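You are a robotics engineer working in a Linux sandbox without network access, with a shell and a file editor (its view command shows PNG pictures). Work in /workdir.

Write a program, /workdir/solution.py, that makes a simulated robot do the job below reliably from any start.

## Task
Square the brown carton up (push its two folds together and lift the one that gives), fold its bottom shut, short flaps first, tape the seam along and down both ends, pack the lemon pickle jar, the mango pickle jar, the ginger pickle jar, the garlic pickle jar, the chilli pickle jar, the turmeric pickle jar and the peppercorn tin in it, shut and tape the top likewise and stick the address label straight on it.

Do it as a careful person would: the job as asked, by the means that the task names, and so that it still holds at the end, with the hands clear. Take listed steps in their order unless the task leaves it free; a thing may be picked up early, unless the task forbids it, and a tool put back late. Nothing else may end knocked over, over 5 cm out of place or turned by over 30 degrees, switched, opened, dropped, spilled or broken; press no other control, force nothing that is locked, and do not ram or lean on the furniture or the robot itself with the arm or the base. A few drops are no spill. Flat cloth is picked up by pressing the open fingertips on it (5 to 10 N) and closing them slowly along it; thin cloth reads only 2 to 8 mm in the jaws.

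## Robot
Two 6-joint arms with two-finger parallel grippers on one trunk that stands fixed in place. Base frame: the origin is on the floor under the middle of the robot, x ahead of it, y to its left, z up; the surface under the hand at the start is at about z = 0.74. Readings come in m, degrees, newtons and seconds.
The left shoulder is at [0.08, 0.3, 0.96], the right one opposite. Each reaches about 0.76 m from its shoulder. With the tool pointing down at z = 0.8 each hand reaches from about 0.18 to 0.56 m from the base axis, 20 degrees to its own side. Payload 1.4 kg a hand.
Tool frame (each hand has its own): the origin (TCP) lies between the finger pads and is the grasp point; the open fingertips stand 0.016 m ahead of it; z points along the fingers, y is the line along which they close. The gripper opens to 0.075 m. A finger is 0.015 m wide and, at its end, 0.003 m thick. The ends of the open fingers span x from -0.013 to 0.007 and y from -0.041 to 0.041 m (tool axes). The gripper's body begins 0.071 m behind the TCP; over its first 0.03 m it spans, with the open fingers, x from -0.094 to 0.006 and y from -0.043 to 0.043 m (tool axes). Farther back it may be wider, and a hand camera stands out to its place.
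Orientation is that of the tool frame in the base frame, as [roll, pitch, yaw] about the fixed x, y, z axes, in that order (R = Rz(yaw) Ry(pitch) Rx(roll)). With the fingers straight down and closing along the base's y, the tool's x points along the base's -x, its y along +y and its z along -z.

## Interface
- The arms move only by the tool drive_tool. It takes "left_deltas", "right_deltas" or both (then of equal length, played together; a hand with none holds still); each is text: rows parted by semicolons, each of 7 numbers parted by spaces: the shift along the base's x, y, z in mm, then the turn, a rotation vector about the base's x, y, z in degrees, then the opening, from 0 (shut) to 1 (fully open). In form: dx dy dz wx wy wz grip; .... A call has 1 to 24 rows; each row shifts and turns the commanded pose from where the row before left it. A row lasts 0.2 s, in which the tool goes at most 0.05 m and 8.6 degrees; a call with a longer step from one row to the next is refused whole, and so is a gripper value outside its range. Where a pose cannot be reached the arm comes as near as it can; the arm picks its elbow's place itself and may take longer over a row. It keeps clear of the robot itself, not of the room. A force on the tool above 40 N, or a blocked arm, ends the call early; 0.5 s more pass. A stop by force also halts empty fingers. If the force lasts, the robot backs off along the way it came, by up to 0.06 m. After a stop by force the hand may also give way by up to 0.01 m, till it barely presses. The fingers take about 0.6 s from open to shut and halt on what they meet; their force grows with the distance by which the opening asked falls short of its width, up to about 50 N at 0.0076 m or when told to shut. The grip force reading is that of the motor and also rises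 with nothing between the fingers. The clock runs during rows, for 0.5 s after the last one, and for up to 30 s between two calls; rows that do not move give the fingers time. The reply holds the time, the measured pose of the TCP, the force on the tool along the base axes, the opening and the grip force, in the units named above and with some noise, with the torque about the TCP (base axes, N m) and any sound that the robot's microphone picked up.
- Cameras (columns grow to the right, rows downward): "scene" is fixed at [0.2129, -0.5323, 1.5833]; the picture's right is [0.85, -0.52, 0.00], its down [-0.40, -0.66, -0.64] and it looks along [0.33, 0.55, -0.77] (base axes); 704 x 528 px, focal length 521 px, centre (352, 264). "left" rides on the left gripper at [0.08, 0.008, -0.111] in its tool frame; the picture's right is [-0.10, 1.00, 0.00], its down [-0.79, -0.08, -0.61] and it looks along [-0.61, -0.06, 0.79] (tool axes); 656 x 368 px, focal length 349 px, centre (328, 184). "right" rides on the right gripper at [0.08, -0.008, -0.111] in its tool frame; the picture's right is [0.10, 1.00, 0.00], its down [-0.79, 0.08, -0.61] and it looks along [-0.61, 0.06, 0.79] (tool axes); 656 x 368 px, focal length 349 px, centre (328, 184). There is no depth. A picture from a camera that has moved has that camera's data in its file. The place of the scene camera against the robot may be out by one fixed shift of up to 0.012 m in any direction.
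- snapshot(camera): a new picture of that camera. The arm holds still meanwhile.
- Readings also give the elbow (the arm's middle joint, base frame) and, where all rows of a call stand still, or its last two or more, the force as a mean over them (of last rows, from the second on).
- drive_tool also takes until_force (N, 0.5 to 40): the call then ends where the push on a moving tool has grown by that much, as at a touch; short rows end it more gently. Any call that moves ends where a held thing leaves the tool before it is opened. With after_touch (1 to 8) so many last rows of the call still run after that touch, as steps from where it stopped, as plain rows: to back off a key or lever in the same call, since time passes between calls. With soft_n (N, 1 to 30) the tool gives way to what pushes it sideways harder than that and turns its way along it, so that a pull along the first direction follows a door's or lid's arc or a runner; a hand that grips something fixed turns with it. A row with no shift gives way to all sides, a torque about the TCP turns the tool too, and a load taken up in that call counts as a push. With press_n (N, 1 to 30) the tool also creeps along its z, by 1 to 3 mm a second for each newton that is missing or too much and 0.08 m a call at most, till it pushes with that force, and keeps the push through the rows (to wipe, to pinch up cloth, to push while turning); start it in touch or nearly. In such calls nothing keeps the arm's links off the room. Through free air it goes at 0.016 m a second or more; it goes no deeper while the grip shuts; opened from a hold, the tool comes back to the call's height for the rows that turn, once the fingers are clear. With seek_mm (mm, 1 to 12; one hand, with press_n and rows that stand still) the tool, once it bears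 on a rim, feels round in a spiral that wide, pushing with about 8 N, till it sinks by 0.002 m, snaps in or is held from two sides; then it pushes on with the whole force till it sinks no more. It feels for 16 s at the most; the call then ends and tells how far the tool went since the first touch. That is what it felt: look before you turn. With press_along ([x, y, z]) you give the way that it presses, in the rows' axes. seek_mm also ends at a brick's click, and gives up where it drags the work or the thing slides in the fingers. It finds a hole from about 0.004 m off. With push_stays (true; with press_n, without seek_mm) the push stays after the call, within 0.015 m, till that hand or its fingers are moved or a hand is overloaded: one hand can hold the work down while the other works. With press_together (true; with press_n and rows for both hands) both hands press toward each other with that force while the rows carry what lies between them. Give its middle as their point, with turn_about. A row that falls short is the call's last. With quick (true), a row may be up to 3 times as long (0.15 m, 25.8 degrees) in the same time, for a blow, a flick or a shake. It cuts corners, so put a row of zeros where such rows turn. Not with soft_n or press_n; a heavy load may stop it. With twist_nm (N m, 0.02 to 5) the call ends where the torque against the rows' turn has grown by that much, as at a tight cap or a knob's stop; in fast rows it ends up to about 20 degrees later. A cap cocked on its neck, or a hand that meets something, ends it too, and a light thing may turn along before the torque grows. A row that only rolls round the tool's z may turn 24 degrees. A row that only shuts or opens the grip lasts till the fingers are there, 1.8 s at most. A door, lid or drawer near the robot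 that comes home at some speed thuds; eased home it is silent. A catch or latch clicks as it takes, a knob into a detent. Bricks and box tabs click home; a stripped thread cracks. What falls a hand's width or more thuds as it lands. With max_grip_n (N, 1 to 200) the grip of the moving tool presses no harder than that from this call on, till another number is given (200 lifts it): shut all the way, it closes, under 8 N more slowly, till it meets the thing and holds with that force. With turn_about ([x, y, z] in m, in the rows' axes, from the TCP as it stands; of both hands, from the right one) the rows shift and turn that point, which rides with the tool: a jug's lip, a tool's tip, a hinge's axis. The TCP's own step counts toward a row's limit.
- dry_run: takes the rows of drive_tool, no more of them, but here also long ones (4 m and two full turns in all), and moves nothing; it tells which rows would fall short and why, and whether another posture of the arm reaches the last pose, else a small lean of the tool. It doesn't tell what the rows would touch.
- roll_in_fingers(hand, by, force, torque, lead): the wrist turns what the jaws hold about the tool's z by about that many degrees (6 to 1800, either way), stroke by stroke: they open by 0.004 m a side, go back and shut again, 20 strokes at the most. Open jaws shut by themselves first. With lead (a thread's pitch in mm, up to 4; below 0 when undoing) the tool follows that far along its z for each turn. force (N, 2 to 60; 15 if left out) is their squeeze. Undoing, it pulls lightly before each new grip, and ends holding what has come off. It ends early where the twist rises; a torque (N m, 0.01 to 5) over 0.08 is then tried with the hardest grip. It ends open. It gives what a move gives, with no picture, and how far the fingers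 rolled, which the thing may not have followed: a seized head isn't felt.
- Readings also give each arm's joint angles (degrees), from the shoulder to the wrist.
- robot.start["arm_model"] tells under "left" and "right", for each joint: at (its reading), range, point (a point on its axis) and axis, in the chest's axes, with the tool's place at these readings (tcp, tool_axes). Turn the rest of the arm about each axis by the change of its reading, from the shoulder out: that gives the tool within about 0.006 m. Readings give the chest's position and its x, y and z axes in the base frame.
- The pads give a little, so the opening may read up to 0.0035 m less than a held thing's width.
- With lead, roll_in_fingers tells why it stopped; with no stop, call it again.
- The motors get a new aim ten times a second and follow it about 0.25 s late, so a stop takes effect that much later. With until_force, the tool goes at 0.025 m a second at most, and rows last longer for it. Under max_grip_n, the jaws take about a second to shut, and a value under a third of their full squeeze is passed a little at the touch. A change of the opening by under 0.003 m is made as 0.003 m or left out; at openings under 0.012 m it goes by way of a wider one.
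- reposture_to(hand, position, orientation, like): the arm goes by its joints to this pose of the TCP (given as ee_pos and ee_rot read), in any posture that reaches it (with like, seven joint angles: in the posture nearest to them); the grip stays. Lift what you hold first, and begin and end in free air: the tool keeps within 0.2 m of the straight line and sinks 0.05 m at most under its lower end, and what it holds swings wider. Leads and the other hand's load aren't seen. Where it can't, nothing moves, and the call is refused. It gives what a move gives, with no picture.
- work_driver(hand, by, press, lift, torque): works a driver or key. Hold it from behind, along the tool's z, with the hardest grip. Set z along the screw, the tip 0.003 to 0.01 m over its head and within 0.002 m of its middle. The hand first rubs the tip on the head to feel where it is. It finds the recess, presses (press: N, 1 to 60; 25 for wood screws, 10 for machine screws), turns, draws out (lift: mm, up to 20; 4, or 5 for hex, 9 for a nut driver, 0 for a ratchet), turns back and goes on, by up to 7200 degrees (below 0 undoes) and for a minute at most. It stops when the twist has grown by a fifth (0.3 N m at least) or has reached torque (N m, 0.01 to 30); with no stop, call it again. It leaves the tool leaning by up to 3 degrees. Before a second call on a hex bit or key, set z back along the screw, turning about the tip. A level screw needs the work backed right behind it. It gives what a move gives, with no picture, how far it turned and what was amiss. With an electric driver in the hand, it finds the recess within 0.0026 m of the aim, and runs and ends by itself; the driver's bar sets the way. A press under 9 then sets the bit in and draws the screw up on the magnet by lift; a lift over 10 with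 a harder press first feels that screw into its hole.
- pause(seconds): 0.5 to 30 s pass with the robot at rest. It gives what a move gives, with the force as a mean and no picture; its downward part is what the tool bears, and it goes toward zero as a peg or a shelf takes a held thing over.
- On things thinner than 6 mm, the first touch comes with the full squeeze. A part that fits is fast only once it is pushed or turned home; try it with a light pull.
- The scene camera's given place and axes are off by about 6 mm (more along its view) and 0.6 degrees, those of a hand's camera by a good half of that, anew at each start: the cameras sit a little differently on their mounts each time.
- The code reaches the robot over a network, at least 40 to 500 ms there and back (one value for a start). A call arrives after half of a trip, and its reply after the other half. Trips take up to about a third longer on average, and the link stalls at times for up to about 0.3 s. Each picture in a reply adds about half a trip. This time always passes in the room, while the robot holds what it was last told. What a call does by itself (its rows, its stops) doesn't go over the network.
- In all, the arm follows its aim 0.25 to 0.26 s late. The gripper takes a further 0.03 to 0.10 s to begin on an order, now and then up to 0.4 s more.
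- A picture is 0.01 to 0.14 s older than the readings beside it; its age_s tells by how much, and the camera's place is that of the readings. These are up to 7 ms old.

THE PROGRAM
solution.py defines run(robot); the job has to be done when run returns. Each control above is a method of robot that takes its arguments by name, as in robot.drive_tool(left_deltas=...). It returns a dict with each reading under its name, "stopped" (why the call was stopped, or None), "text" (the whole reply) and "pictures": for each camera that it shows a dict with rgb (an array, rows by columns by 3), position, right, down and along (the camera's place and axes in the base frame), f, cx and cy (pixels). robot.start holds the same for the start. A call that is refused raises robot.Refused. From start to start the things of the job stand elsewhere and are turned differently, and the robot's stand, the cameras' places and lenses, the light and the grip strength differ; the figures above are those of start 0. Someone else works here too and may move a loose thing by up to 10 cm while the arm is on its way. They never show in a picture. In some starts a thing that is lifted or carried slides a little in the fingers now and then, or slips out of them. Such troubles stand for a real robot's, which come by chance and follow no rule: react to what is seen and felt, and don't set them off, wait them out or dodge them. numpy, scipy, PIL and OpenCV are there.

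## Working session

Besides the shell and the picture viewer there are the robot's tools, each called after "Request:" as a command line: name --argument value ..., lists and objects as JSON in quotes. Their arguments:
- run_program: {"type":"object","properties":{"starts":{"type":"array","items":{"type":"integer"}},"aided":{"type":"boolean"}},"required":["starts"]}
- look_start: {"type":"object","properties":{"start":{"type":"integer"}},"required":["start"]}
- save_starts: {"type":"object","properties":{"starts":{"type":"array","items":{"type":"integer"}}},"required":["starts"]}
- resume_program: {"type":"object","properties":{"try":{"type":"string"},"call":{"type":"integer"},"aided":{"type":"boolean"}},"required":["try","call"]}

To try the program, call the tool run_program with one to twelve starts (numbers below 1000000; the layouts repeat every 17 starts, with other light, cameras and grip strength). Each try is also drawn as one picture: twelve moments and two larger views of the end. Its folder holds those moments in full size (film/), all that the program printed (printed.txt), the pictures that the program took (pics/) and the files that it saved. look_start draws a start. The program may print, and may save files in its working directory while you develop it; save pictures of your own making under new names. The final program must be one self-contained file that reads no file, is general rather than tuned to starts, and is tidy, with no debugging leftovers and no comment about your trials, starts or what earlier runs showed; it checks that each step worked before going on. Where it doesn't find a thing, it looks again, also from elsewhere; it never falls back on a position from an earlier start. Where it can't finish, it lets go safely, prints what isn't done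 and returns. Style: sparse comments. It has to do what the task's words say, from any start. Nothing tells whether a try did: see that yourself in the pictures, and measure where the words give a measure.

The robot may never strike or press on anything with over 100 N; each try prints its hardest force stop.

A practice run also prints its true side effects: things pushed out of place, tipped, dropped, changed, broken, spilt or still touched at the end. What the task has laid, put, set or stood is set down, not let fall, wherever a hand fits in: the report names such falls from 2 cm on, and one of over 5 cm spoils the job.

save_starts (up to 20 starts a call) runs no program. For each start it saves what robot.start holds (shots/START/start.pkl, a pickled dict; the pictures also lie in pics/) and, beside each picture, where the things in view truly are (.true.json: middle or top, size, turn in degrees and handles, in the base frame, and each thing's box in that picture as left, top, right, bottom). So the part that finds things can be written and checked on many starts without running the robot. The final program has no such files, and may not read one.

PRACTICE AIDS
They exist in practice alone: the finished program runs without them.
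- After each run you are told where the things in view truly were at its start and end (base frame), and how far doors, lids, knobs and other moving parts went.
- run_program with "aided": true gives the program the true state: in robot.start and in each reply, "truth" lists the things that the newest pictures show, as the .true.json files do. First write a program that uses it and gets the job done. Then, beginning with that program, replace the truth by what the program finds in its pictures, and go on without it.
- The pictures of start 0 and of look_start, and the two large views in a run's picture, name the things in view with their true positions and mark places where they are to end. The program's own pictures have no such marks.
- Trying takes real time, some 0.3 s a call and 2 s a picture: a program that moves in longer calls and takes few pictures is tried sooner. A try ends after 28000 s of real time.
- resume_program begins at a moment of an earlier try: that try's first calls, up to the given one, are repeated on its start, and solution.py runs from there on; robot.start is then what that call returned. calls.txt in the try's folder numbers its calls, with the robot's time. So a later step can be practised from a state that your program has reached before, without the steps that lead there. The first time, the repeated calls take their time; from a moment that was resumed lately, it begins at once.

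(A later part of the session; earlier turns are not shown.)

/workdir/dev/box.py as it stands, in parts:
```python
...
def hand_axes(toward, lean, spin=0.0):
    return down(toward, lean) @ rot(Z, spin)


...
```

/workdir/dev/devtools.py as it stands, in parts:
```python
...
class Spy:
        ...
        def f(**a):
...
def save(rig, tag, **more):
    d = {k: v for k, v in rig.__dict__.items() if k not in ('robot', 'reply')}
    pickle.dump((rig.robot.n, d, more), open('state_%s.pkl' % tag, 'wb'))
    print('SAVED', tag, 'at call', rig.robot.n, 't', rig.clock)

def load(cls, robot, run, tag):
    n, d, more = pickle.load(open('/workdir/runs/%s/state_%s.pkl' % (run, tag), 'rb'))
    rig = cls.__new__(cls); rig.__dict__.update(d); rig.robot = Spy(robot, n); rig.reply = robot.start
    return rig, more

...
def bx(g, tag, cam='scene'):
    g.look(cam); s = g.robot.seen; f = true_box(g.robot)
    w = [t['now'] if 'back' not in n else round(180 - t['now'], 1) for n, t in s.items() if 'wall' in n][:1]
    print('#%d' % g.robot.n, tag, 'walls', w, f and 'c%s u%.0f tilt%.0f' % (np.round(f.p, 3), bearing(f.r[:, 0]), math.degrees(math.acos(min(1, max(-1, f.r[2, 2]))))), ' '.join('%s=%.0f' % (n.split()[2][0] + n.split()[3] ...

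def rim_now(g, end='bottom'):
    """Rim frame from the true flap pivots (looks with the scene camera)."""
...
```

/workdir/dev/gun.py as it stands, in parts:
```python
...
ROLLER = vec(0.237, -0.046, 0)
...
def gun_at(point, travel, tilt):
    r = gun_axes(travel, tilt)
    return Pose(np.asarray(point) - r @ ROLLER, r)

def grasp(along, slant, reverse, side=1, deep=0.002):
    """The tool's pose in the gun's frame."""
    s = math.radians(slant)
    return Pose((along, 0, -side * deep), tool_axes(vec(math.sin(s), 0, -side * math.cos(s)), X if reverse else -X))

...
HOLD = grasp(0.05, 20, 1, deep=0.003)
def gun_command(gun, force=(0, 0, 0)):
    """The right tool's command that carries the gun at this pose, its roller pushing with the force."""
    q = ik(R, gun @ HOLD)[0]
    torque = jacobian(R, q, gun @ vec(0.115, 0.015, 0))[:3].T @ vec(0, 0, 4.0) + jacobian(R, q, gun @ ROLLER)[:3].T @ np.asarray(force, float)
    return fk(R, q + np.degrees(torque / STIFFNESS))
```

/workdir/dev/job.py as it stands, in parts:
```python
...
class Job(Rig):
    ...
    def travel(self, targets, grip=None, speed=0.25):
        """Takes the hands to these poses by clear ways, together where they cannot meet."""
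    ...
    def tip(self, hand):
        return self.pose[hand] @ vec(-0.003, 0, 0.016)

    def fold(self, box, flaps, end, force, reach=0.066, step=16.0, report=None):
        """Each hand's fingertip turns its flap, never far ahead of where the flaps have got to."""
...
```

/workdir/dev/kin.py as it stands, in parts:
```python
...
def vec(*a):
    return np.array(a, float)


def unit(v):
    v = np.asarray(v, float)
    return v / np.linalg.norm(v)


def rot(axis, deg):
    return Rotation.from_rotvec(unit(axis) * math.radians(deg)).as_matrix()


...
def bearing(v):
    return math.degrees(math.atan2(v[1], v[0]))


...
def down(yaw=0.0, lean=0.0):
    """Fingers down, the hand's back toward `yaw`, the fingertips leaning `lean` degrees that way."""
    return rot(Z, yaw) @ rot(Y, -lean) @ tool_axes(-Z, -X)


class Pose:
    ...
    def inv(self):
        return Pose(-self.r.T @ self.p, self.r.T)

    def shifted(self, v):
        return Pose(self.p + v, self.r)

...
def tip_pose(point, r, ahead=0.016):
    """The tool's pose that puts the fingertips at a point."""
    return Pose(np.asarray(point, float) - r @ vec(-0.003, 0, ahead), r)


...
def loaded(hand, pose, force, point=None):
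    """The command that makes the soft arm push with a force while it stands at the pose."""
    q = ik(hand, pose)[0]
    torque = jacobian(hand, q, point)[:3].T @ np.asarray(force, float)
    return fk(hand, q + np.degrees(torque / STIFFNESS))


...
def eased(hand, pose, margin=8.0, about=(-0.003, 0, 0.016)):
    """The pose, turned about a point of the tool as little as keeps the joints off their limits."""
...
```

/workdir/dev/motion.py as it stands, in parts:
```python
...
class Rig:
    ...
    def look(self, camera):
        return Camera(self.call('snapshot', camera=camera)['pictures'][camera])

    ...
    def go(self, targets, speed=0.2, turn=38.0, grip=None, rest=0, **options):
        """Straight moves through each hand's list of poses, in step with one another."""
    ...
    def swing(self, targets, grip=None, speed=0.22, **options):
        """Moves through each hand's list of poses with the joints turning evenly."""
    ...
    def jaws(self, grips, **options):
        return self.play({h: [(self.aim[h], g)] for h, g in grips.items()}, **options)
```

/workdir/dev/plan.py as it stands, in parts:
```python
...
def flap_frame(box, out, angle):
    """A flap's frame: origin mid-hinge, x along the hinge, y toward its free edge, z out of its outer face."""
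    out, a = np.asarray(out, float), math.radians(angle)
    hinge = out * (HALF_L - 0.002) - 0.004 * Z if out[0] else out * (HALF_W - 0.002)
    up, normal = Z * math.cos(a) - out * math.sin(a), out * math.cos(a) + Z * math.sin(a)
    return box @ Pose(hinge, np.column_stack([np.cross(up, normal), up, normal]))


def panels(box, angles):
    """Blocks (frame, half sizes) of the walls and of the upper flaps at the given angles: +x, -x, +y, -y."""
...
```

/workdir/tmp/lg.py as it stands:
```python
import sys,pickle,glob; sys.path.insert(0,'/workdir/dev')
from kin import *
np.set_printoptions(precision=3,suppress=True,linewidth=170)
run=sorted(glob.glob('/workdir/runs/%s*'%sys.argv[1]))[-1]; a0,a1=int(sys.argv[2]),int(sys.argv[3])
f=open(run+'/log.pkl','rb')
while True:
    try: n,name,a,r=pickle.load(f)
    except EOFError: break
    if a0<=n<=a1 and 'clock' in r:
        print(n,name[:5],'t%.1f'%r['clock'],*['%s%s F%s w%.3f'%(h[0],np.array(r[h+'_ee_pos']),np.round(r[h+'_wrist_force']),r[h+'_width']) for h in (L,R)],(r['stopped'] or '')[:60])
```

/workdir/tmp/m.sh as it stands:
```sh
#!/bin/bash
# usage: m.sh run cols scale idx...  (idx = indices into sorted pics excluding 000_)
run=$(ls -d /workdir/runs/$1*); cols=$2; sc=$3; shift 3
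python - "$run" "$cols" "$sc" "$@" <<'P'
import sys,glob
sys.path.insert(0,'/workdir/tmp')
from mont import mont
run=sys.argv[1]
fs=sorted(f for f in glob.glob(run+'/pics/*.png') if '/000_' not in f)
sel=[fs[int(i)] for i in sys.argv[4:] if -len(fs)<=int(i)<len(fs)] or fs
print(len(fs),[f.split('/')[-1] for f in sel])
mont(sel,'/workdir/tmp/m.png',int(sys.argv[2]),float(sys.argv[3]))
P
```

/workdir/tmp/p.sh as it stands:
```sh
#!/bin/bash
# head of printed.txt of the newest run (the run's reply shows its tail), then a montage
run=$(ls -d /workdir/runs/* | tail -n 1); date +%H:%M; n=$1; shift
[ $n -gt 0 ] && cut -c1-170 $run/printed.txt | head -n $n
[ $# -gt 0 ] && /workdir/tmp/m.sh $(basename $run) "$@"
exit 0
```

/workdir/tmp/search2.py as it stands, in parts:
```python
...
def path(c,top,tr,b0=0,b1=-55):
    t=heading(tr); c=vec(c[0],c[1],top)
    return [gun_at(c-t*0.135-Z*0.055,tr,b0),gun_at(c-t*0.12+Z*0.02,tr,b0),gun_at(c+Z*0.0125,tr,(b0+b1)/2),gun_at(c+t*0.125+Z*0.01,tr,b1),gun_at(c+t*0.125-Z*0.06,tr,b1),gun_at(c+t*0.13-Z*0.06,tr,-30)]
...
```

Request:
resume_program --try "068_start6" --call 495 --aided true

```text
start 6: the program ran to its end; ended at 773 s after 48 calls; force stops 0; side effects: pc mango on the floor; pc carton back top is still touched; pc carton front top is still touched; pc mango was dropped, not set down; picture: runs/071_start6/film.png
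truly, at the start (base frame, m): brown carton middle [0.435, 0.03, 0.742], turned -90.0 degrees; lemon pickle jar middle [0.26, 0.24, 0.775], turned -124.0 degrees; brown carton inside top [0.393, 0.03, 0.823], turned -90.0 degrees; mango pickle jar middle [0.376, 0.186, 0.775], turned -51.0 degrees; ginger pickle jar middle [0.609, 0.344, 0.775], turned -44.0 degrees; garlic pickle jar middle [0.402, 0.403, 0.775], turned 85.0 degrees; chilli pickle jar middle [0.565, 0.22, 0.775], turned 149.0 degrees; turmeric pickle jar middle [0.604, 0.131, 0.775], turned -24.0 degrees; peppercorn tin middle [0.643, 0.263, 0.766], turned 78.0 degrees; address label middle [0.65, -0.31, 0.815], turned -90.0 degrees; brown carton back bottom flap middle [0.346, -0.13, 0.751], turned to 0.0 degrees (shut 90.0, open 0.0); brown carton front bottom flap middle [0.346, 0.03, 0.742], turned to 0.0 degrees (shut 90.0, open 0.0); brown carton left bottom flap middle [0.35, 0.06, 0.748], turned to 0.0 degrees (shut 90.0, open 0.0); brown carton right bottom flap middle [0.35, -0.16, 0.745], turned to -0.0 degrees (shut 90.0, open 0.0); brown carton back wall middle [0.435, -0.13, 0.751], turned to 178.0 degrees (shut 90.0, open 0.0); brown carton left wall middle [0.435, 0.06, 0.748], turned to 2.0 degrees (shut 90.0, open 0.0)
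truly, at the end (base frame, m): brown carton middle [0.446, -0.141, 0.79], turned 169.0 degrees; lemon pickle jar middle [0.537, -0.07, 0.782], turned -69.0 degrees; brown carton inside top [0.461, -0.061, 0.748], turned 169.0 degrees; mango pickle jar middle [0.23, 0.473, 0.025], turned -90.0 degrees; ginger pickle jar middle [0.517, -0.019, 0.782], turned -158.0 degrees; garlic pickle jar middle [0.4, -0.046, 0.782], turned 57.0 degrees; chilli pickle jar middle [0.492, -0.116, 0.782], turned 134.0 degrees; turmeric pickle jar middle [0.432, -0.108, 0.781], turned 73.0 degrees; peppercorn tin middle [0.463, -0.06, 0.769], turned 71.0 degrees; address label middle [0.65, -0.31, 0.815], turned -90.0 degrees; brown carton back top flap middle [0.476, 0.018, 0.879], turned to 2.2 degrees (shut 90.0, open 0.0); brown carton front top flap middle [0.446, -0.14, 0.879], turned to 1.7 degrees (shut 90.0, open 0.0); brown carton right top flap middle [0.385, -0.046, 0.855], turned to 59.4 degrees (shut 90.0, open 0.0); brown carton back wall middle [0.476, 0.02, 0.79], turned to 90.1 degrees (shut 90.0, open 0.0); brown carton left top flap middle [0.536, -0.075, 0.854], turned to 60.0 degrees (shut 90.0, open 0.0); brown carton right wall middle [0.351, -0.04, 0.79], turned to 89.9 degrees (shut 90.0, open 0.0)
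truly, parts that move: brown carton back bottom flap turns from 90 (shut) to 0 (open) degrees: 0 at the start, 0 to 90 on the way, 90 at the end; brown carton front bottom flap turns from 90 (shut) to 0 (open) degrees: 0 at the start, 0 to 90.1 on the way, 90 at the end; brown carton left bottom flap turns from 90 (shut) to 0 (open) degrees: 0 at the start, 0 to 89.8 on the way, 89.7 at the end; brown carton right bottom flap turns from 90 (shut) to 0 (open) degrees: -0 at the start, -0 to 89.9 on the way, 89.7 at the end; brown carton back wall turns from 90 (shut) to 0 (open) degrees: 178 at the start, 90 to 178 on the way, 90.1 at the end; brown carton left wall turns from 90 (shut) to 0 (open) degrees: 2 at the start, 2 to 90 on the way, 90 at the end; brown carton right top flap turns from 90 (shut) to 0 (open) degrees: 1.1 at the start, 1.1 to 100.2 on the way, 59.4 at the end; brown carton front top flap turns from 90 (shut) to 0 (open) degrees: 1.1 at the start, 1.1 to 5.1 on the way, 1.7 at the end
[ 0.46   -0.0615  0.8375] 140.71059313749967
#499 ready walls [90.0] c[ 0.46  -0.062  0.79 ] u-39 tilt0 bt=0 ft=1 lt=-1 rt=1 
[ 0.1242 -0.0117  0.0547] [-0.1302  0.0388  0.0571]
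#501 20 12 walls [90.0] c[ 0.46  -0.062  0.79 ] u-39 tilt0 bt=0 ft=1 lt=11 rt=15 
    [0.0042 0.0019 0.013 ]
#503 45 30 walls [90.0] c[ 0.459 -0.061  0.79 ] u-39 tilt0 bt=0 ft=1 lt=19 rb=90 rt=44 
    [0.0161 0.0016 0.0101]
#505 75 50 walls [90.0] c[ 0.459 -0.061  0.79 ] u-39 tilt0 bt=0 ft=1 lt=49 rb=90 rt=74 
    [0.0093 0.0018 0.0064]
#507 101 70 walls [90.0] c[ 0.459 -0.061  0.79 ] u-39 tilt0 bt=0 ft=1 lt=76 rb=90 rt=94 
    [-0.0017  0.0007  0.0047]
#509 101 78 walls [90.0] c[ 0.459 -0.06   0.79 ] u-39 tilt0 bt=0 ft=1 lt=80 rb=90 rt=94 
    [-0.0012  0.0007  0.0011]
#511 101 80 walls [90.0] c[ 0.459 -0.06   0.79 ] u-39 tilt0 bt=0 ft=1 lt=84 rb=90 rt=94 
    [-0.0017  0.0006  0.0021]
#513 A walls [90.0] c[ 0.458 -0.062  0.79 ] u-39 tilt0 fb=90 ft=1 lt=101 rb=90 rt=100 
[ 0.0585 -0.0114 -0.0069] [-0.0036  0.0411 -0.0124]
#516 L off walls [90.0] c[ 0.459 -0.063  0.79 ] u-39 tilt0 fb=90 ft=1 lb=90 lt=101 rt=100 
[-0.0037  0.0411 -0.0125]
SAVED pressed at call 516 t 740.3
#518 far ready walls [] c[ 0.46  -0.062  0.79 ] u-39 tilt1 bt=0 fb=90 ft=1 lb=90 lt=101 rt=100 
#520 far 10 walls [90.0] c[ 0.459 -0.062  0.79 ] u-39 tilt1 bt=10 fb=90 ft=1 lt=101 rt=100 
#522 far 30 walls [90.0] c[ 0.459 -0.063  0.79 ] u-39 tilt1 bt=14 fb=90 ft=1 lt=101 rt=100 
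#524 far 50 walls [90.0] c[ 0.459 -0.063  0.79 ] u-39 tilt1 bt=13 fb=90 ft=1 lt=101 rt=100 
#526 far 70 walls [90.0] c[ 0.459 -0.063  0.79 ] u-39 tilt1 bt=9 fb=90 ft=1 lt=101 rt=100 
#528 far 90 walls [90.0] c[ 0.452 -0.068  0.79 ] u-36 tilt1 bt=8 fb=90 ft=1 lt=101 rt=100 
#530 R off walls [90.0] c[ 0.447 -0.07   0.79 ] u-33 tilt1 bb=90 bt=5 ft=1 rt=60 
#533 near 10 walls [90.0] c[ 0.446 -0.07   0.79 ] u-33 tilt1 bb=90 bt=5 ft=5 rb=90 rt=60 
#535 near 30 walls [90.0] c[ 0.447 -0.071  0.79 ] u-33 tilt1 bb=90 bt=5 ft=5 lt=62 rt=60 
#537 near 50 walls [90.0] c[ 0.454 -0.067  0.79 ] u-29 tilt1 bb=90 bt=5 ft=5 rt=60 
#539 near 70 walls [90.0] c[ 0.463 -0.061  0.79 ] u-24 tilt1 bb=90 bt=5 ft=5 rt=60 
#541 near 90 walls [89.9] c[ 0.47  -0.057  0.79 ] u-20 tilt1 bb=90 bt=5 ft=5 rt=60 
#543 off walls [89.9] c[ 0.461 -0.06   0.79 ] u-11 tilt0 bt=2 ft=2 lt=60 rt=59 
SAVED long at call 543 t 772.0
```

```bash
cd /workdir; tmp/p.sh 0 3 0.62 9 12 13 14 15 16; python tmp/lg.py 071 517 528 | cut -c1-150 | grep -v snaps
```

```text
02:12
25 ['596_scene.png', '601_scene.png', '603_scene.png', '605_scene.png', '607_scene.png', '609_scene.png']
517 drive t744.4 l[0.474 0.069 0.906] F[-5. -0.  0.] w0.000 r[ 0.432 -0.1    0.84 ] F[-2.  1.  8.] w0.074 
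519 drive t746.6 l[0.457 0.048 0.896] F[6. 6. 2.] w0.000 r[ 0.432 -0.1    0.84 ] F[-1.  0.  8.] w0.074 
521 drive t748.4 l[0.457 0.042 0.889] F[7. 8. 4.] w0.000 r[ 0.432 -0.1    0.84 ] F[-1. -1.  8.] w0.074 
523 drive t750.2 l[0.461 0.039 0.879] F[ 6. 10.  5.] w0.000 r[ 0.432 -0.1    0.84 ] F[-1.  1.  9.] w0.074 
525 drive t752.0 l[0.467 0.038 0.862] F[5. 8. 6.] w0.000 r[ 0.432 -0.101  0.84 ] F[-2. -1.  9.] w0.074 
527 drive t754.2 l[0.455 0.04  0.821] F[6. 6. 6.] w0.000 r[ 0.43  -0.105  0.84 ] F[-1. -1.  7.] w0.075 
```

View /workdir/tmp/m.png

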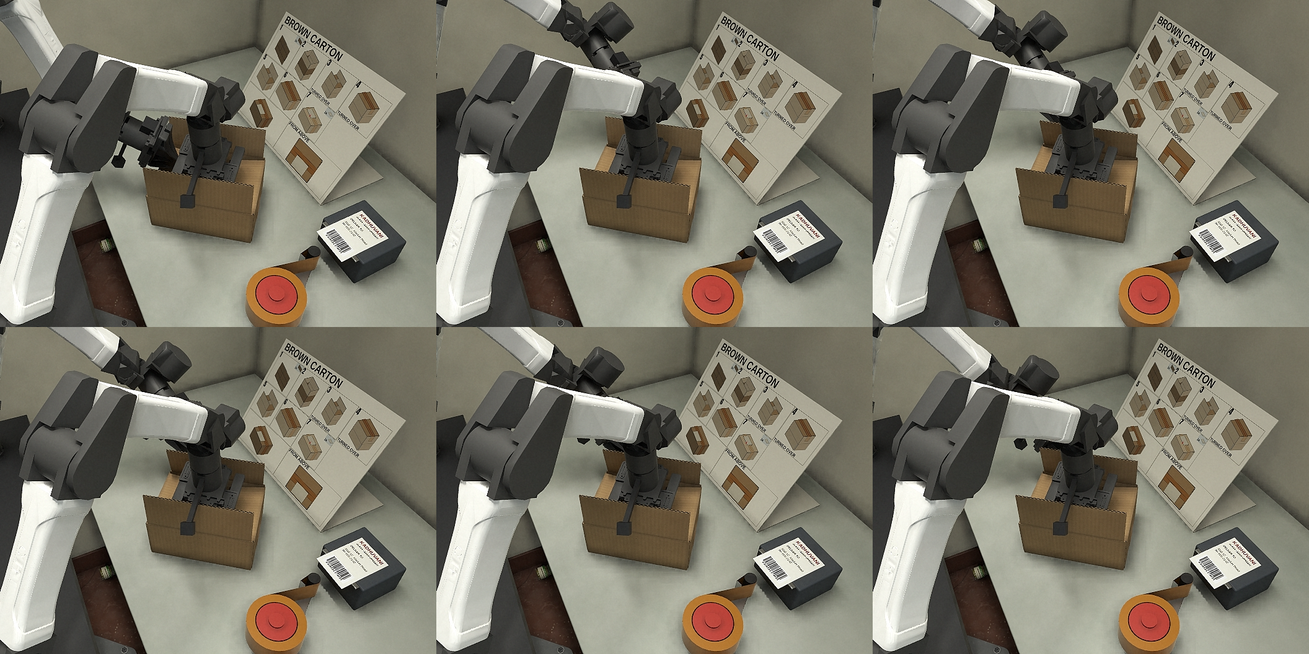

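```bash
cd /workdir; cat > solution.py <<'E'
import sys; sys.path.insert(0,'/workdir/dev')
from job import *
from devtools import *
def run(robot):
    g,m=load(Job,robot,'071_start6','pressed'); g.held={}; box=m['box']; seam=bearing(box.r[:,0])
    S={L:(-Y,0.045,hand_axes(seam+135,60,-20)),R:(Y,-0.03,down(seam-78,48))}
    flaps={h:(o,s*np.sign(flap_frame(box,o,0).r[:,0]@box.r[:,0]),lambda a,x=x:x) for h,(o,s,x) in S.items()}
    def on(h,a,r=0.062,off=0.004,F=0):
        o,s,x=S[h]; f=flap_frame(box,o,a)
        return loaded(h,eased(h,tip_pose(f@vec(0,r,off)+s*box.r[:,0],x),14),-F*unit(f.r[:,2]+0.5*Z))
    def rep(aim,now,push):
        bx(g,'%d %s'%(aim,[(round(now[h]),round(push[h],1),np.round(box.inv()@g.tip(h),3).tolist()) for h in now]))
    force=lambda a:np.interp(a,(0,12,90),(0,9,8))
    g.blocks={'a%d'%i:b for i,b in enumerate(panels(box,(90,90,0,0)))}
    g.travel({L:on(L,0,0.07,0.025)})
    print(g.fold(box,{L:flaps[L]},62,force,report=rep))
    g.go({L:[on(L,72,0.06,F=9),on(L,90,0.056,F=14)]},speed=0.06,rest=2); bx(g,'shut')
    g.go({R:g.pose[R].shifted(0.1*Z-0.02*g.pose[R].r[:,2])},speed=0.12); bx(g,'R off')
    save(g,'far',box=box)
    g.blocks={'a%d'%i:b for i,b in enumerate(panels(box,(90,90,0,90)))}
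    g.travel({R:on(R,0,0.07,0.025)},grip={R:0})
    print(g.fold(box,{R:flaps[R]},62,force,report=rep))
    g.go({R:[on(R,72,0.06,F=9),on(R,90,0.056,F=11)]},speed=0.06,rest=2); bx(g,'shut')
    g.go({h:[on(h,58,F=2),on(h,40,0.066,0.01),on(h,10,0.09,0.01)] for h in (L,R)},speed=0.1); bx(g,'off')
    save(g,'long',box=box)
E
```

```text
(no output)
```

Request:
resume_program --try "071_start6" --call 516 --aided true

```text
start 6: the program ran to its end; ended at 775 s after 30 calls; force stops 0; side effects: pc mango on the floor; pc mango was dropped, not set down; picture: runs/072_start6/film.png
truly, at the start (base frame, m): brown carton middle [0.435, 0.03, 0.742], turned -90.0 degrees; lemon pickle jar middle [0.26, 0.24, 0.775], turned -124.0 degrees; brown carton inside top [0.393, 0.03, 0.823], turned -90.0 degrees; mango pickle jar middle [0.376, 0.186, 0.775], turned -51.0 degrees; ginger pickle jar middle [0.609, 0.344, 0.775], turned -44.0 degrees; garlic pickle jar middle [0.402, 0.403, 0.775], turned 85.0 degrees; chilli pickle jar middle [0.565, 0.22, 0.775], turned 149.0 degrees; turmeric pickle jar middle [0.604, 0.131, 0.775], turned -24.0 degrees; peppercorn tin middle [0.643, 0.263, 0.766], turned 78.0 degrees; address label middle [0.65, -0.31, 0.815], turned -90.0 degrees; brown carton back bottom flap middle [0.346, -0.13, 0.751], turned to 0.0 degrees (shut 90.0, open 0.0); brown carton front bottom flap middle [0.346, 0.03, 0.742], turned to 0.0 degrees (shut 90.0, open 0.0); brown carton left bottom flap middle [0.35, 0.06, 0.748], turned to 0.0 degrees (shut 90.0, open 0.0); brown carton right bottom flap middle [0.35, -0.16, 0.745], turned to -0.0 degrees (shut 90.0, open 0.0); brown carton back wall middle [0.435, -0.13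, 0.751], turned to 178.0 degrees (shut 90.0, open 0.0); brown carton left wall middle [0.435, 0.06, 0.748], turned to 2.0 degrees (shut 90.0, open 0.0)
truly, at the end (base frame, m): brown carton middle [0.406, -0.127, 0.79], turned 142.0 degrees; lemon pickle jar middle [0.52, -0.106, 0.782], turned -96.0 degrees; brown carton inside top [0.457, -0.062, 0.748], turned 142.0 degrees; mango pickle jar middle [0.23, 0.473, 0.025], turned -90.0 degrees; ginger pickle jar middle [0.525, -0.052, 0.782], turned 175.0 degrees; garlic pickle jar middle [0.409, -0.023, 0.782], turned 31.0 degrees; chilli pickle jar middle [0.459, -0.126, 0.782], turned 106.0 degrees; turmeric pickle jar middle [0.409, -0.091, 0.781], turned 46.0 degrees; peppercorn tin middle [0.459, -0.064, 0.769], turned 44.0 degrees; address label middle [0.65, -0.31, 0.815], turned -90.0 degrees; brown carton front top flap middle [0.425, -0.103, 0.865], turned to 48.7 degrees (shut 90.0, open 0.0); brown carton back top flap middle [0.488, -0.023, 0.864], turned to 50.5 degrees (shut 90.0, open 0.0); brown carton right top flap middle [0.401, -0.018, 0.836], turned to 87.1 degrees (shut 90.0, open 0.0); brown carton left top flap middle [0.513, -0.106, 0.836], turned to 87.2 degrees (shut 90.0, open 0.0); brown carton back wall middle [0.508, 0.002, 0.79], turned to 90.0 degrees (shut 90.0, open 0.0); brown carton right wall middle [0.369, 0.007, 0.79], turned to 90.0 degrees (shut 90.0, open 0.0)
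truly, parts that move: brown carton back bottom flap turns from 90 (shut) to 0 (open) degrees: 0 at the start, 0 to 0 on the way, 0 at the end; brown carton front bottom flap turns from 90 (shut) to 0 (open) degrees: 0 at the start, 0 to 90.1 on the way, 90 at the end; brown carton left bottom flap turns from 90 (shut) to 0 (open) degrees: 0 at the start, 0 to 89.8 on the way, 89.7 at the end; brown carton right bottom flap turns from 90 (shut) to 0 (open) degrees: -0 at the start, -0 to 89.9 on the way, 89.8 at the end; brown carton back wall turns from 90 (shut) to 0 (open) degrees: 178 at the start, 90 to 178 on the way, 90 at the end; brown carton left wall turns from 90 (shut) to 0 (open) degrees: 2 at the start, 2 to 90 on the way, 90 at the end; brown carton right top flap turns from 90 (shut) to 0 (open) degrees: 1.1 at the start, 1.1 to 100.1 on the way, 87.1 at the end; brown carton front top flap turns from 90 (shut) to 0 (open) degrees: 1.1 at the start, -1.5 to 90.3 on the way, 48.7 at the end
#519 0 [(0, 0.1, [0.048, -0.082, 0.06])] walls [90.0] c[ 0.459 -0.062  0.79 ] u-39 tilt1 bt=3 fb=90 ft=1 lt=101 rt=100 
#521 16 [(23, -0.6, [0.048, -0.054, 0.067])] walls [] c[ 0.457 -0.063  0.79 ] u-38 tilt1 bt=22 fb=90 ft=1 lb=90 lt=101 rt=100 
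#523 39 [(44, -1.1, [0.048, -0.033, 0.052])] walls [90.0] c[ 0.456 -0.063  0.79 ] u-38 tilt1 bt=47 fb=90 ft=1 lt=101 rt=100 
#525 59 [(60, -1.1, [0.048, -0.023, 0.037])] walls [90.0] c[ 0.456 -0.063  0.79 ] u-38 tilt1 bt=64 fb=90 ft=1 lt=101 rt=100 
#527 62 [(61, -1.0, [0.048, -0.023, 0.035])] walls [90.0] c[ 0.456 -0.063  0.79 ] u-38 tilt1 bt=65 fb=90 ft=1 lt=101 rt=100 
True
#529 shut walls [90.0] c[ 0.456 -0.063  0.79 ] u-38 tilt1 bt=91 fb=90 ft=1 lt=101 rt=100 
#531 R off walls [90.0] c[ 0.457 -0.062  0.79 ] u-38 tilt0 bt=90 ft=-2 lt=90 rt=90 
SAVED far at call 531 t 757.9
#534 1 [(0, 0.1, [-0.029, 0.081, 0.064])] walls [90.0] c[ 0.457 -0.062  0.79 ] u-38 tilt0 bt=90 ft=-0 lt=90 rt=90 
#536 16 [(18, -0.1, [-0.024, 0.059, 0.071])] walls [90.0] c[ 0.457 -0.062  0.79 ] u-38 tilt0 bt=90 ft=17 lt=90 rt=90 
#538 34 [(34, -0.1, [-0.023, 0.047, 0.053])] walls [90.0] c[ 0.457 -0.062  0.79 ] u-38 tilt0 bt=90 ft=32 lt=90 rt=90 
#540 50 [(51, -0.2, [-0.023, 0.033, 0.041])] walls [90.0] c[ 0.457 -0.062  0.79 ] u-38 tilt0 bt=90 ft=52 lt=90 rt=90 
#542 62 [(66, -0.6, [-0.022, 0.025, 0.028])] walls [90.0] c[ 0.457 -0.062  0.79 ] u-38 tilt0 bt=90 ft=70 lt=90 rt=90 
True
#544 shut walls [90.0] c[ 0.457 -0.062  0.79 ] u-38 tilt0 bt=90 ft=90 lt=90 rt=90 
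#546 off walls [90.0] c[ 0.457 -0.062  0.79 ] u-38 tilt0 bt=50 ft=49 lt=87 rt=87 
SAVED long at call 546 t 774.8
```

```bash
cd /workdir; cat runs/043_start6/solution.py | tail -n +4; cat runs/050_start6/solution.py | tail -n +4 | head -20; grep -v '^ ' runs/045_start6/printed.txt | cut -c1-120 | head -16;  cut -c1-120 runs/055_start6/printed.txt | head -14
```

```text
def run(robot):
    g,m=load(Job,robot,'042_start6','upright')
    g.call('pause',seconds=0.5); show(g)
    if g.width[R]<0.01: return
    box=rim_now(g); seam=bearing(box.r[:,0]); bx(g,'hold')
    def at(x,z,beta,F=(0,0,0),speed=0.05,tag='',cams=('scene',)):
        g.go({R:gun_command(gun_at(box@vec(x,0,z),seam,beta),box.r@vec(*F))},speed=speed,rest=2); gs(g,tag,box,cams)
    at(-0.16,0.03,0,speed=0.1,tag='high',cams=(L,'scene'))
    at(-0.155,-0.05,3,speed=0.1,tag='off'); save(g,'off',box=box)
    at(-0.139,-0.05,3,(3,0,0),tag='touch')
    at(-0.139,0.0,3,(3,0,0),tag='edge')
    at(-0.132,0.016,0,(1,0,-1),tag='corner',cams=(L,'scene'))
    at(-0.11,0.0145,-5,(2,0,-5),tag='top',cams=(L,'scene'))
    at(-0.06,0.0145,-10,(2,0,-5),tag='top',cams=(L,'scene'))
    save(g,'top',box=box)
def run(robot):
    g,m=load(Job,robot,'047_start6','end'); box=m['box']; bias=vec(0,-0.004,0)
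    def roller(): return box.inv()@(g.pose[R]@HOLD.inv()@ROLLER)
    def at(x,z,beta,F=(0,0,0),speed=0.05,tag='',cams=(),rest=0):
        g.go({R:gun_command(gun_at(box@(vec(x,0,z)+bias),bearing(box.r[:,0]),beta),box.r@vec(*F))},speed=speed,turn=25,rest=rest)
        bias[1]-=0.3*roller()[1]
        gs(g,tag,box,cams); return roller()
    at(0.075,0.021,-30,(0,0,-5),tag='top')
    g.go({L:g.pose[L].shifted((0.02,0.04,0.015))})
    wall=tip_pose(box@vec(0.085,-0.10,-0.03),g.aim[L].r)
    g.go({L:[wall.shifted(0.05*Z),wall]},rest=1)
    pivot=box@vec(-0.02,0,0); b0=box
    w=tip_pose(box@vec(0.085,-0.08,-0.03),g.aim[L].r); G=gun_at(box@vec(0.075,-0.004,0.021),bearing(box.r[:,0]),-30)
    A=np.linspace(0,22,9)
    g.go({L:[loaded(L,tip_pose(pivot+rot(Z,a)@(w@vec(-.003,0,.016)-pivot),w.r),b0.r@Y*1.5) for a in A],R:[gun_command(G.turned(rot(Z,a),pivot),-3*Z) for a in A]},speed=0.04,rest=1)
    box=rim_now(g); print(box); gs(g,'turned',box); seam=bearing(box.r[:,0])
    side=tip_pose(box@vec(0.06,-0.058,0.004),hand_axes(seam+120,64,0))
    g.go({L:[wall.shifted(0.03*Z+0.03*Y),wall.shifted(0.08*Z+0.05*Y)]})
    g.swing({L:side.shifted(0.06*Z+0.04*Y)}); g.go({L:side.shifted(0.015*Z)}); g.go({L:loaded(L,side,-12*Z)},speed=0.08); bx(g,'side'); print(box.inv()@g.tip(L))
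    bias[:]=0; at(0.07,0.021,-32,(0,0,-3),tag="back")
#212 touch roller [-0.135 -0.005 -0.046] beta 3 roll 0 yaw -0 F [-7. -0. -3.] [-0.     0.001 -0.048] bb=88 fb=91 ft=-2 
#213 wall roller [-0.135 -0.005 -0.019] beta 3 roll -0 yaw -0 F [-5.  0. -7.] [-0.     0.001 -0.048] bb=88 fb=91 ft=-2 
#214 climb roller [-0.136 -0.004 -0.014] beta 3 roll -0 yaw -0 F [-3.  2. -8.] [-0.     0.001 -0.048] bb=88 fb=91 ft=-2 
#215 climb roller [-0.136 -0.002 -0.01 ] beta 3 roll -0 yaw -0 F [-4. -2. -6.] [-0.     0.001 -0.048] bb=88 fb=91 ft=-2 
#216 climb roller [-0.136 -0.001 -0.006] beta 3 roll -0 yaw -0 F [-4. -1. -7.] [-0.     0.001 -0.048] bb=88 fb=91 ft=-2 
#217 climb roller [-0.136 -0.001 -0.001] beta 3 roll -0 yaw -0 F [-3. -1. -7.] [-0.     0.001 -0.048] bb=88 fb=91 ft=-2 
#218 climb roller [-0.128 -0.001  0.012] beta 4 roll -1 yaw -0 F [-4. -1. -4.] [-0.     0.001 -0.048] bb=89 fb=91 ft=-2 
#219 climb roller [-0.092  0.011  0.015] beta 9 roll 1 yaw -3 F [ 0. -1. -7.] [-0.     0.001 -0.048] bb=89 fb=91 ft=-2 
#221 press roller [-0.094  0.011  0.01 ] beta 6 roll 2 yaw -2 F [-3. -2.  7.] [ 0.     0.001 -0.048] bb=89 fb=91 ft=-2 
#222 top roller [-0.082 -0.005  0.016] beta -3 roll 1 yaw -0 F [-1. -1.  4.] [ 0.    -0.    -0.048] bb=91 fb=91 ft=-3 
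#224 top roller [-0.052 -0.011  0.02 ] beta -10 roll -1 yaw 0 F [-2. -4.  5.] [ 0.    -0.001 -0.048] bb=91 fb=91 
SAVED top at call 224 t 323.6
#226 released walls [90.0] c[ 0.463 -0.045  0.869] u127 tilt180 bb=91 fb=91 lb=100 rb=100 
#229 side walls [90.0] c[ 0.462 -0.045  0.869] u127 tilt180 bb=91 fb=91 lb=100 rb=100 
[ 0.0223 -0.0668  0.0043]
#230 top roller [-0.014 -0.006  0.026] beta -25 roll -2 yaw 1 F [-1. -1.  1.] [-0.     0.    -0.048] bb=91 fb=91 
  [249 drive_tool]  {'heard': 'rip'}
#249 edge roller [ 0.11  -0.003  0.017] beta -48 roll -1 yaw -1 F [-4.  4. -0.] [-0.001 -0.001 -0.048] bb=91 fb=91 
#250 edge roller [ 0.134 -0.003  0.001] beta -46 roll 0 yaw -2 F [-1.  1. -2.] [-0.001 -0.001 -0.048] bb=91 fb=91 
#251 corner roller [ 0.136  0.005 -0.015] beta -49 roll 1 yaw -1 F [-2.  3. -4.] [-0.001 -0.001 -0.048] bb=91 fb=91 
  [252 drive_tool]  {'heard': 'rip'}
#252 touch roller [ 0.124  0.004 -0.01 ] beta -51 roll 0 yaw 1 F [ 8.  0. -4.] [-0.001 -0.002 -0.048] bb=91 fb=91 
#253 wall roller [ 0.124  0.003 -0.009] beta -50 roll 0 yaw 1 F [ 7. -0. -2.] [-0.001 -0.002 -0.048] bb=91 fb=91 
  [254 drive_tool]  {'heard': 'rip'}
#255 wall roller [ 0.125 -0.001 -0.048] beta -50 roll -0 yaw 0 F [ 7.  1. -1.] [-0.001 -0.002 -0.048] bb=91 fb=91 
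  [256 drive_tool]  {'heard': 'snap'}
#256 cut roller [ 0.129 -0.007 -0.047] beta -34 roll -1 yaw -1 F [ 9. -1. -5.] [-0.001 -0.002 -0.048] bb=91 fb=91 
SAVED taped at call 269 t 404.1
```

```bash
cd /workdir; cat >> dev/job.py <<'E'

    def hold_seam(self, box):
        """The left hand's open fingertips press both long flaps down near their near end."""
        hold = tip_pose(box @ vec(0.075, 0, 0.002), down(bearing(-box.r[:, 0]), 30))
        self.travel({L: hold.shifted(0.08 * Z)}, grip={L: 1})
        hold = hold.shifted((self.aim[L].p - self.pose[L].p) * (1, 1, 0))
        self.go({L: [hold.shifted(0.035 * Z), loaded(L, hold.shifted(0.015 * Z), -8 * Z), loaded(L, hold, -18 * Z)]}, speed=0.05, rest=2)
        self.go({L: self.aim[L]}, grip={L: 0.6}, rest=2)

    def tape(self, box, note):
        seam, bias = bearing(box.r[:, 0]), np.zeros(3)

        def roll(x, z, tilt, push=(0, 0, 0), speed=0.05, gain=0.4):
            self.go({R: gun_command(gun_at(box @ (vec(x, 0, z) + bias), seam, tilt), box.r @ vec(*push))}, speed=speed, turn=25)
            at = box.inv() @ (self.pose[R] @ HOLD.inv() @ ROLLER)
            bias[1] -= gain * at[1]
            note('%.3f %.3f' % (x, z), at)
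            return at

        at = roll(-0.165, -0.05, 3, speed=0.1, gain=0.8)
        lag = at - (-0.165, 0, -0.05)
        note('view', at)
        for x in np.arange(-0.15, -0.08, 0.01):
            at = roll(x, -0.05 - lag[2], 3)
            if x + lag[0] - at[0] > 0.012:
                break
        wall = at[0]
        roll(wall, -0.045 - lag[2], 3, (5, 0, 0))
        roll(wall, -0.015, 3, (5, 0, 1))
        for z in np.arange(-0.008, 0.04, 0.005):
            at = roll(wall, z, 3, (3, 0, 1))
            if at[0] > wall + 0.009:
                break
        at = roll(wall + 0.016, at[2] + 0.003, 0, (0, 0, -4))
        at = roll(wall + 0.04, at[2], -5, (0, 0, -5))
        note('view', at)
        at = roll(-0.05, at[2], -10, (0, 0, -5))
        note('view', at)
        side = tip_pose(box @ vec(0.06, -0.058, 0.004), hand_axes(seam + 120, 64, 0))
        self.go({L: self.pose[L].shifted(0.03 * Z)}, speed=0.15)
        self.go({L: side.shifted(0.03 * Z)}, grip={L: 0})
        self.go({L: loaded(L, side, -18 * Z)}, speed=0.08)
        top = at[2]
        for x, tilt in ((-0.01, -22), (0.03, -34), (0.07, -44), (0.095, -50)):
            at = roll(x, top, tilt, (0, 0, -5))
        note('view', at)
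        x, top = at[0], at[2]
        for _ in range(10):
            x += 0.008
            at = roll(x, top, -50, (2, 0, -5))
            if at[2] < top - 0.006:
                break
        for k in range(4):
            at = roll(max(at[0], 0.128) + 0.004 * k, -0.01, -50, (0, 0, -1))
            if at[2] < top - 0.018:
                break
        wall = roll(0.1225, -0.008, -50, (-5, 0, 0))[0]
        roll(wall, -0.008, -50, (-6, 0, 0))
        roll(wall, -0.05, -50, (-6, 0, -2))
        roll(wall, -0.05, -34, (-5, 0, 0))
        roll(wall + 0.028, -0.045, -35)
        self.go({L: self.pose[L].shifted((0.0, 0.08, 0.05))})
        roll(wall + 0.028, 0.06, -25, speed=0.1)
        roll(0, 0.08, -25, speed=0.15)
E
cat > solution.py <<'E'
import sys; sys.path.insert(0,'/workdir/dev')
from job import *
from devtools import *
def run(robot):
    g,m=load(Job,robot,'072_start6','long'); g.held={}
    box=rim_now(g); seam=bearing(box.r[:,0]); g.blocks={'a%d'%i:b for i,b in enumerate(panels(box,(90,90,48,48)))}
    t=g.robot.truth.get('red tape gun'); G2=Pose((0.40,-0.45,0.769),rot(Z,50)); V=grasp(0.05,20,1,deep=0.008)
    g.blocks['gun']=(G2@Pose((0.09,0,0)),vec(0.16,0.07,0.03))
    g.travel({R:(G2@V).shifted(0.07*Z)},grip={R:1}); g.look(R); g.look('scene'); t=g.robot.seen['red tape gun']; print(t['handles'],t['yaw'])
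    G2=Pose(t['handles'][0],rot(Z,t['yaw']))
    g.hold_seam(box); bx(g,'hold'); g.look(L)
    g.go({R:G2@V},rest=2); g.jaws({R:0},max_grip_n=200); g.look(R)
    g.go({R:(G2@V).shifted((0,0,0.16))},speed=0.1,rest=1)
    box=rim_now(g); seam=bearing(box.r[:,0])
    T=gun_command(gun_at(box@vec(-0.17,0,0.0),seam,0))
    g.swing({R:[T.shifted(vec(0,-0.06,0.04)),T]}); save(g,'upright',box=box)
    def note(tag,at):
        if tag=='view': g.look(L); g.look(R); bx(g,'')
        else: print(tag,np.round(at*1000),np.round(box.r.T@g.force[R]))
    g.tape(box,note)
    g.swing({R:[T.shifted(vec(0,-0.06,0.05)),(G2@V).shifted((0,0,0.16))]}); g.go({R:(G2@V).shifted((0,0,0.03))},speed=0.1); g.go({R:(G2@V).shifted((0,0,0.006))},speed=0.05,rest=2)
    g.jaws({R:0.7}); g.go({R:(G2@V).shifted((0,0,0.1))}); box=rim_now(g); seam=bearing(box.r[:,0])
    g.blocks={'box':(box.shifted(-0.048*Z),vec(0.11,0.08,0.048))}
    g.travel({L:tip_pose(box@vec(0.12,0,0.03),down(seam+180,15))},grip={L:1}); g.look(L)
    save(g,'taped',box=box)
E
```

```text
(no output)
```

Request:
resume_program --try "072_start6" --call 546 --aided true

```text
start 6: the program crashed; ended at 869 s after 64 calls; force stops 0; side effects: pc mango on the floor; pc gun is still touched; pc mango was dropped, not set down; picture: runs/073_start6/film.png
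truly, at the start (base frame, m): brown carton middle [0.435, 0.03, 0.742], turned -90.0 degrees; lemon pickle jar middle [0.26, 0.24, 0.775], turned -124.0 degrees; brown carton inside top [0.393, 0.03, 0.823], turned -90.0 degrees; mango pickle jar middle [0.376, 0.186, 0.775], turned -51.0 degrees; ginger pickle jar middle [0.609, 0.344, 0.775], turned -44.0 degrees; garlic pickle jar middle [0.402, 0.403, 0.775], turned 85.0 degrees; chilli pickle jar middle [0.565, 0.22, 0.775], turned 149.0 degrees; turmeric pickle jar middle [0.604, 0.131, 0.775], turned -24.0 degrees; peppercorn tin middle [0.643, 0.263, 0.766], turned 78.0 degrees; address label middle [0.65, -0.31, 0.815], turned -90.0 degrees; brown carton back bottom flap middle [0.346, -0.13, 0.751], turned to 0.0 degrees (shut 90.0, open 0.0); brown carton front bottom flap middle [0.346, 0.03, 0.742], turned to 0.0 degrees (shut 90.0, open 0.0); brown carton left bottom flap middle [0.35, 0.06, 0.748], turned to 0.0 degrees (shut 90.0, open 0.0); brown carton right bottom flap middle [0.35, -0.16, 0.745], turned to -0.0 degrees (shut 90.0, open 0.0); brown carton back wall middle [0.435, -0.13, 0.751], turned to 178.0 degrees (shut 90.0, open 0.0); brown carton left wall middle [0.435, 0.06, 0.748], turned to 2.0 degrees (shut 90.0, open 0.0)
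truly, at the end (base frame, m): brown carton middle [0.309, 0.102, 0.79], turned 90.0 degrees; mango pickle jar middle [0.23, 0.473, 0.025], turned -90.0 degrees; garlic pickle jar middle [0.392, 0.171, 0.782], turned -24.0 degrees; address label middle [0.65, -0.31, 0.815], turned -90.0 degrees; red tape gun middle [0.37, 0.102, 0.988], turned -73.0 degrees; brown carton front top flap middle [0.336, 0.102, 0.868], turned to 42.1 degrees (shut 90.0, open 0.0); brown carton back top flap middle [0.445, 0.103, 0.868], turned to 42.8 degrees (shut 90.0, open 0.0); brown carton left top flap middle [0.391, 0.031, 0.837], turned to 86.6 degrees (shut 90.0, open 0.0); brown carton right top flap middle [0.39, 0.174, 0.837], turned to 86.6 degrees (shut 90.0, open 0.0); brown carton back wall middle [0.472, 0.103, 0.79], turned to 89.9 degrees (shut 90.0, open 0.0); brown carton left wall middle [0.391, -0.009, 0.79], turned to 90.1 degrees (shut 90.0, open 0.0); brown carton right wall middle [0.39, 0.215, 0.79], turned to 90.1 degrees (shut 90.0, open 0.0); carton leaflet middle [0.784, 0.03, 0.873], turned -90.0 degrees
truly, parts that move: brown carton back bottom flap turns from 90 (shut) to 0 (open) degrees: 0 at the start, 0 to 0 on the way, 0 at the end; brown carton front bottom flap turns from 90 (shut) to 0 (open) degrees: 0 at the start, 0 to 0 on the way, 0 at the end; brown carton left bottom flap turns from 90 (shut) to 0 (open) degrees: 0 at the start, 0 to 0 on the way, 0 at the end; brown carton right bottom flap turns from 90 (shut) to 0 (open) degrees: -0 at the start, -0 to -0 on the way, -0 at the end; brown carton back wall turns from 90 (shut) to 0 (open) degrees: 178 at the start, 89.9 to 178 on the way, 89.9 at the end; brown carton left wall turns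 from 90 (shut) to 0 (open) degrees: 2 at the start, 2 to 90.1 on the way, 90.1 at the end; brown carton front top flap turns from 90 (shut) to 0 (open) degrees: 1.1 at the start, -1.5 to 90.3 on the way, 42.1 at the end; brown carton right top flap turns from 90 (shut) to 0 (open) degrees: 100 at the start, 86.6 to 100 on the way, 86.6 at the end
 0.01 m and 0.0 degrees)'}
0.140 -0.010 [34. 21. 48.] [-15.  15.  -3.]
  [604 drive_tool]  {'right hand out of reach, approached as far as the arm can': 'row 1 (row 1: the arm would meet the other arm; short by 0.007 m and 1.0 degrees)'}
0.122 -0.008 [33. 21. 48.] [-13.  14.  -3.]
  [605 drive_tool]  {'right hand out of reach, approached as far as the arm can': 'row 1 (row 1: the arm would meet the other arm; short by 0.009 m and 0.0 degrees)'}
0.033 -0.008 [33. 21. 48.] [-14.  14.  -1.]
  [606 drive_tool]  {'right hand out of reach, approached as far as the arm can': 'row 1 (row 1: the arm would meet the other arm; short by 0.01 m and 0.0 degrees)'}
0.033 -0.050 [33. 21. 48.] [-14.  14.  -1.]
  [607 drive_tool]  {'right hand out of reach, approached as far as the arm can': 'row 1 (row 1: the arm would meet the other arm; short by 0.01 m and 2.0 degrees)'}
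0.033 -0.050 [33. 21. 48.] [-14.  15.  -2.]
  [608 drive_tool]  {'right hand out of reach, approached as far as the arm can': 'row 1 (row 1: the arm would meet the other arm; short by 0.008 m and 1.0 degrees)'}
0.061 -0.045 [33. 21. 48.] [-15.  16.  -2.]
  [609 drive_tool]  {'left hand out of reach, approached as far as the arm can': 'row 3 (row 3: joint 4 at its end (1 is at the shoulder); short by 0.011 m and 2.0 degrees)'}
  [610 drive_tool]  {'right hand out of reach, approached as far as the arm can': 'row 3 (row 3: the arm would meet the other arm; short by 0.017 m and 1.0 degrees)'}
Traceback (most recent call last):
  File "solution.py", line 20, in run
    g.tape(box,note)
    ~~~~~~^^^^^^^^^^
  File "/workdir/dev/job.py", line 207, in tape
    roll(wall + 0.028, 0.06, -25, speed=0.1)
    ~~~~^^^^^^^^^^^^^^^^^^^^^^^^^^^^^^^^^^^^
  File "/workdir/dev/job.py", line 158, in roll
    self.go({R: gun_command(gun_at(box @ (vec(x, 0, z) + bias), seam, tilt), box.r @ vec(*push))}, speed=speed, turn=25)
    ~~~~~~~^^^^^^^^^^^^^^^^^^^^^^^^^^^^^^^^^^^^^^^^^^^^^^^^^^^^^^^^^^^^^^^^^^^^^^^^^^^^^^^^^^^^^^^^^^^^^^^^^^^^^^^^^^^^^
  File "/workdir/dev/motion.py", line 123, in go
    return self.play(paths, **options)
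           ~~~~~~~~~^^^^^^^^^^^^^^^^^^
  File "/workdir/dev/motion.py", line 98, in play
    raise Trouble(key)
motion.Trouble: right hand out of reach, approached as far as the arm can
```

```bash
cd /workdir; tmp/p.sh 26 3 0.62 1 3 4 5 7 8 9 10 12 
```

```text
02:23
[[0.396, -0.456, 0.769]] 50.0
#554 hold walls [90.0] c[ 0.457 -0.062  0.79 ] u-38 tilt0 bt=89 ft=90 lt=90 rt=90 
SAVED upright at call 562 t 804.8
-0.165 -0.050 [-166.    1.  -42.] [ 0.  1. -2.]
#566  walls [90.0] c[ 0.457 -0.062  0.79 ] u-38 tilt0 bt=89 ft=90 lt=90 rt=90 
-0.150 -0.058 [-145.    8.  -69.] [-6. -3. -4.]
-0.140 -0.058 [-135.    3.  -69.] [-6. -4. -5.]
-0.130 -0.058 [-131.    0.  -68.] [-6. -3. -4.]
-0.120 -0.058 [-131.   -1.  -67.] [-5. -1. -3.]
-0.110 -0.058 [-130.   -1.  -65.] [-6. -3. -4.]
  [572 drive_tool]  {'heard': 'rip'}
-0.130 -0.053 [-126.  -11.  -47.] [-2.  1. -3.]
  [573 drive_tool]  {'heard': 'rip'}
-0.130 -0.015 [-126.   -6.  -22.] [-10.  -4.  -5.]
-0.130 -0.008 [-127.   -2.  -17.] [-1.  0. -7.]
-0.130 -0.003 [-127.   -2.  -13.] [-3. -1. -6.]
-0.130 0.002 [-127.   -0.   -8.] [ 0.  3. -7.]
-0.130 0.007 [-119.    0.    3.] [-2.  0. -7.]
-0.114 0.006 [-130.   16.  -16.] [-4. -1. -2.]
-0.090 -0.016 [-129.   15.  -41.] [-10.  -5.  -3.]
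#582  walls [89.9] c[ 0.457 -0.062  0.79 ] u-38 tilt0 bt=90 ft=90 lt=90 rt=90 
  [583 drive_tool]  {'heard': 'rip, snap, rip'}
-0.050 -0.041 [-126.    9.  -50.] [-10.  -3.  -3.]
#586  walls [89.9] c[ 0.457 -0.062  0.79 ] u-38 tilt0 bt=90 ft=90 lt=90 rt=90 
  [588 drive_tool]  {'heard': 'rip'}
  [590 drive_tool]  {'heard': 'snap'}
20 ['633_scene.png', '636_scene.png', '640_scene.png', '641_left.png', '646_scene.png', '650_left.png', '651_right.png', '652_scene.png', '667_right.png']
```

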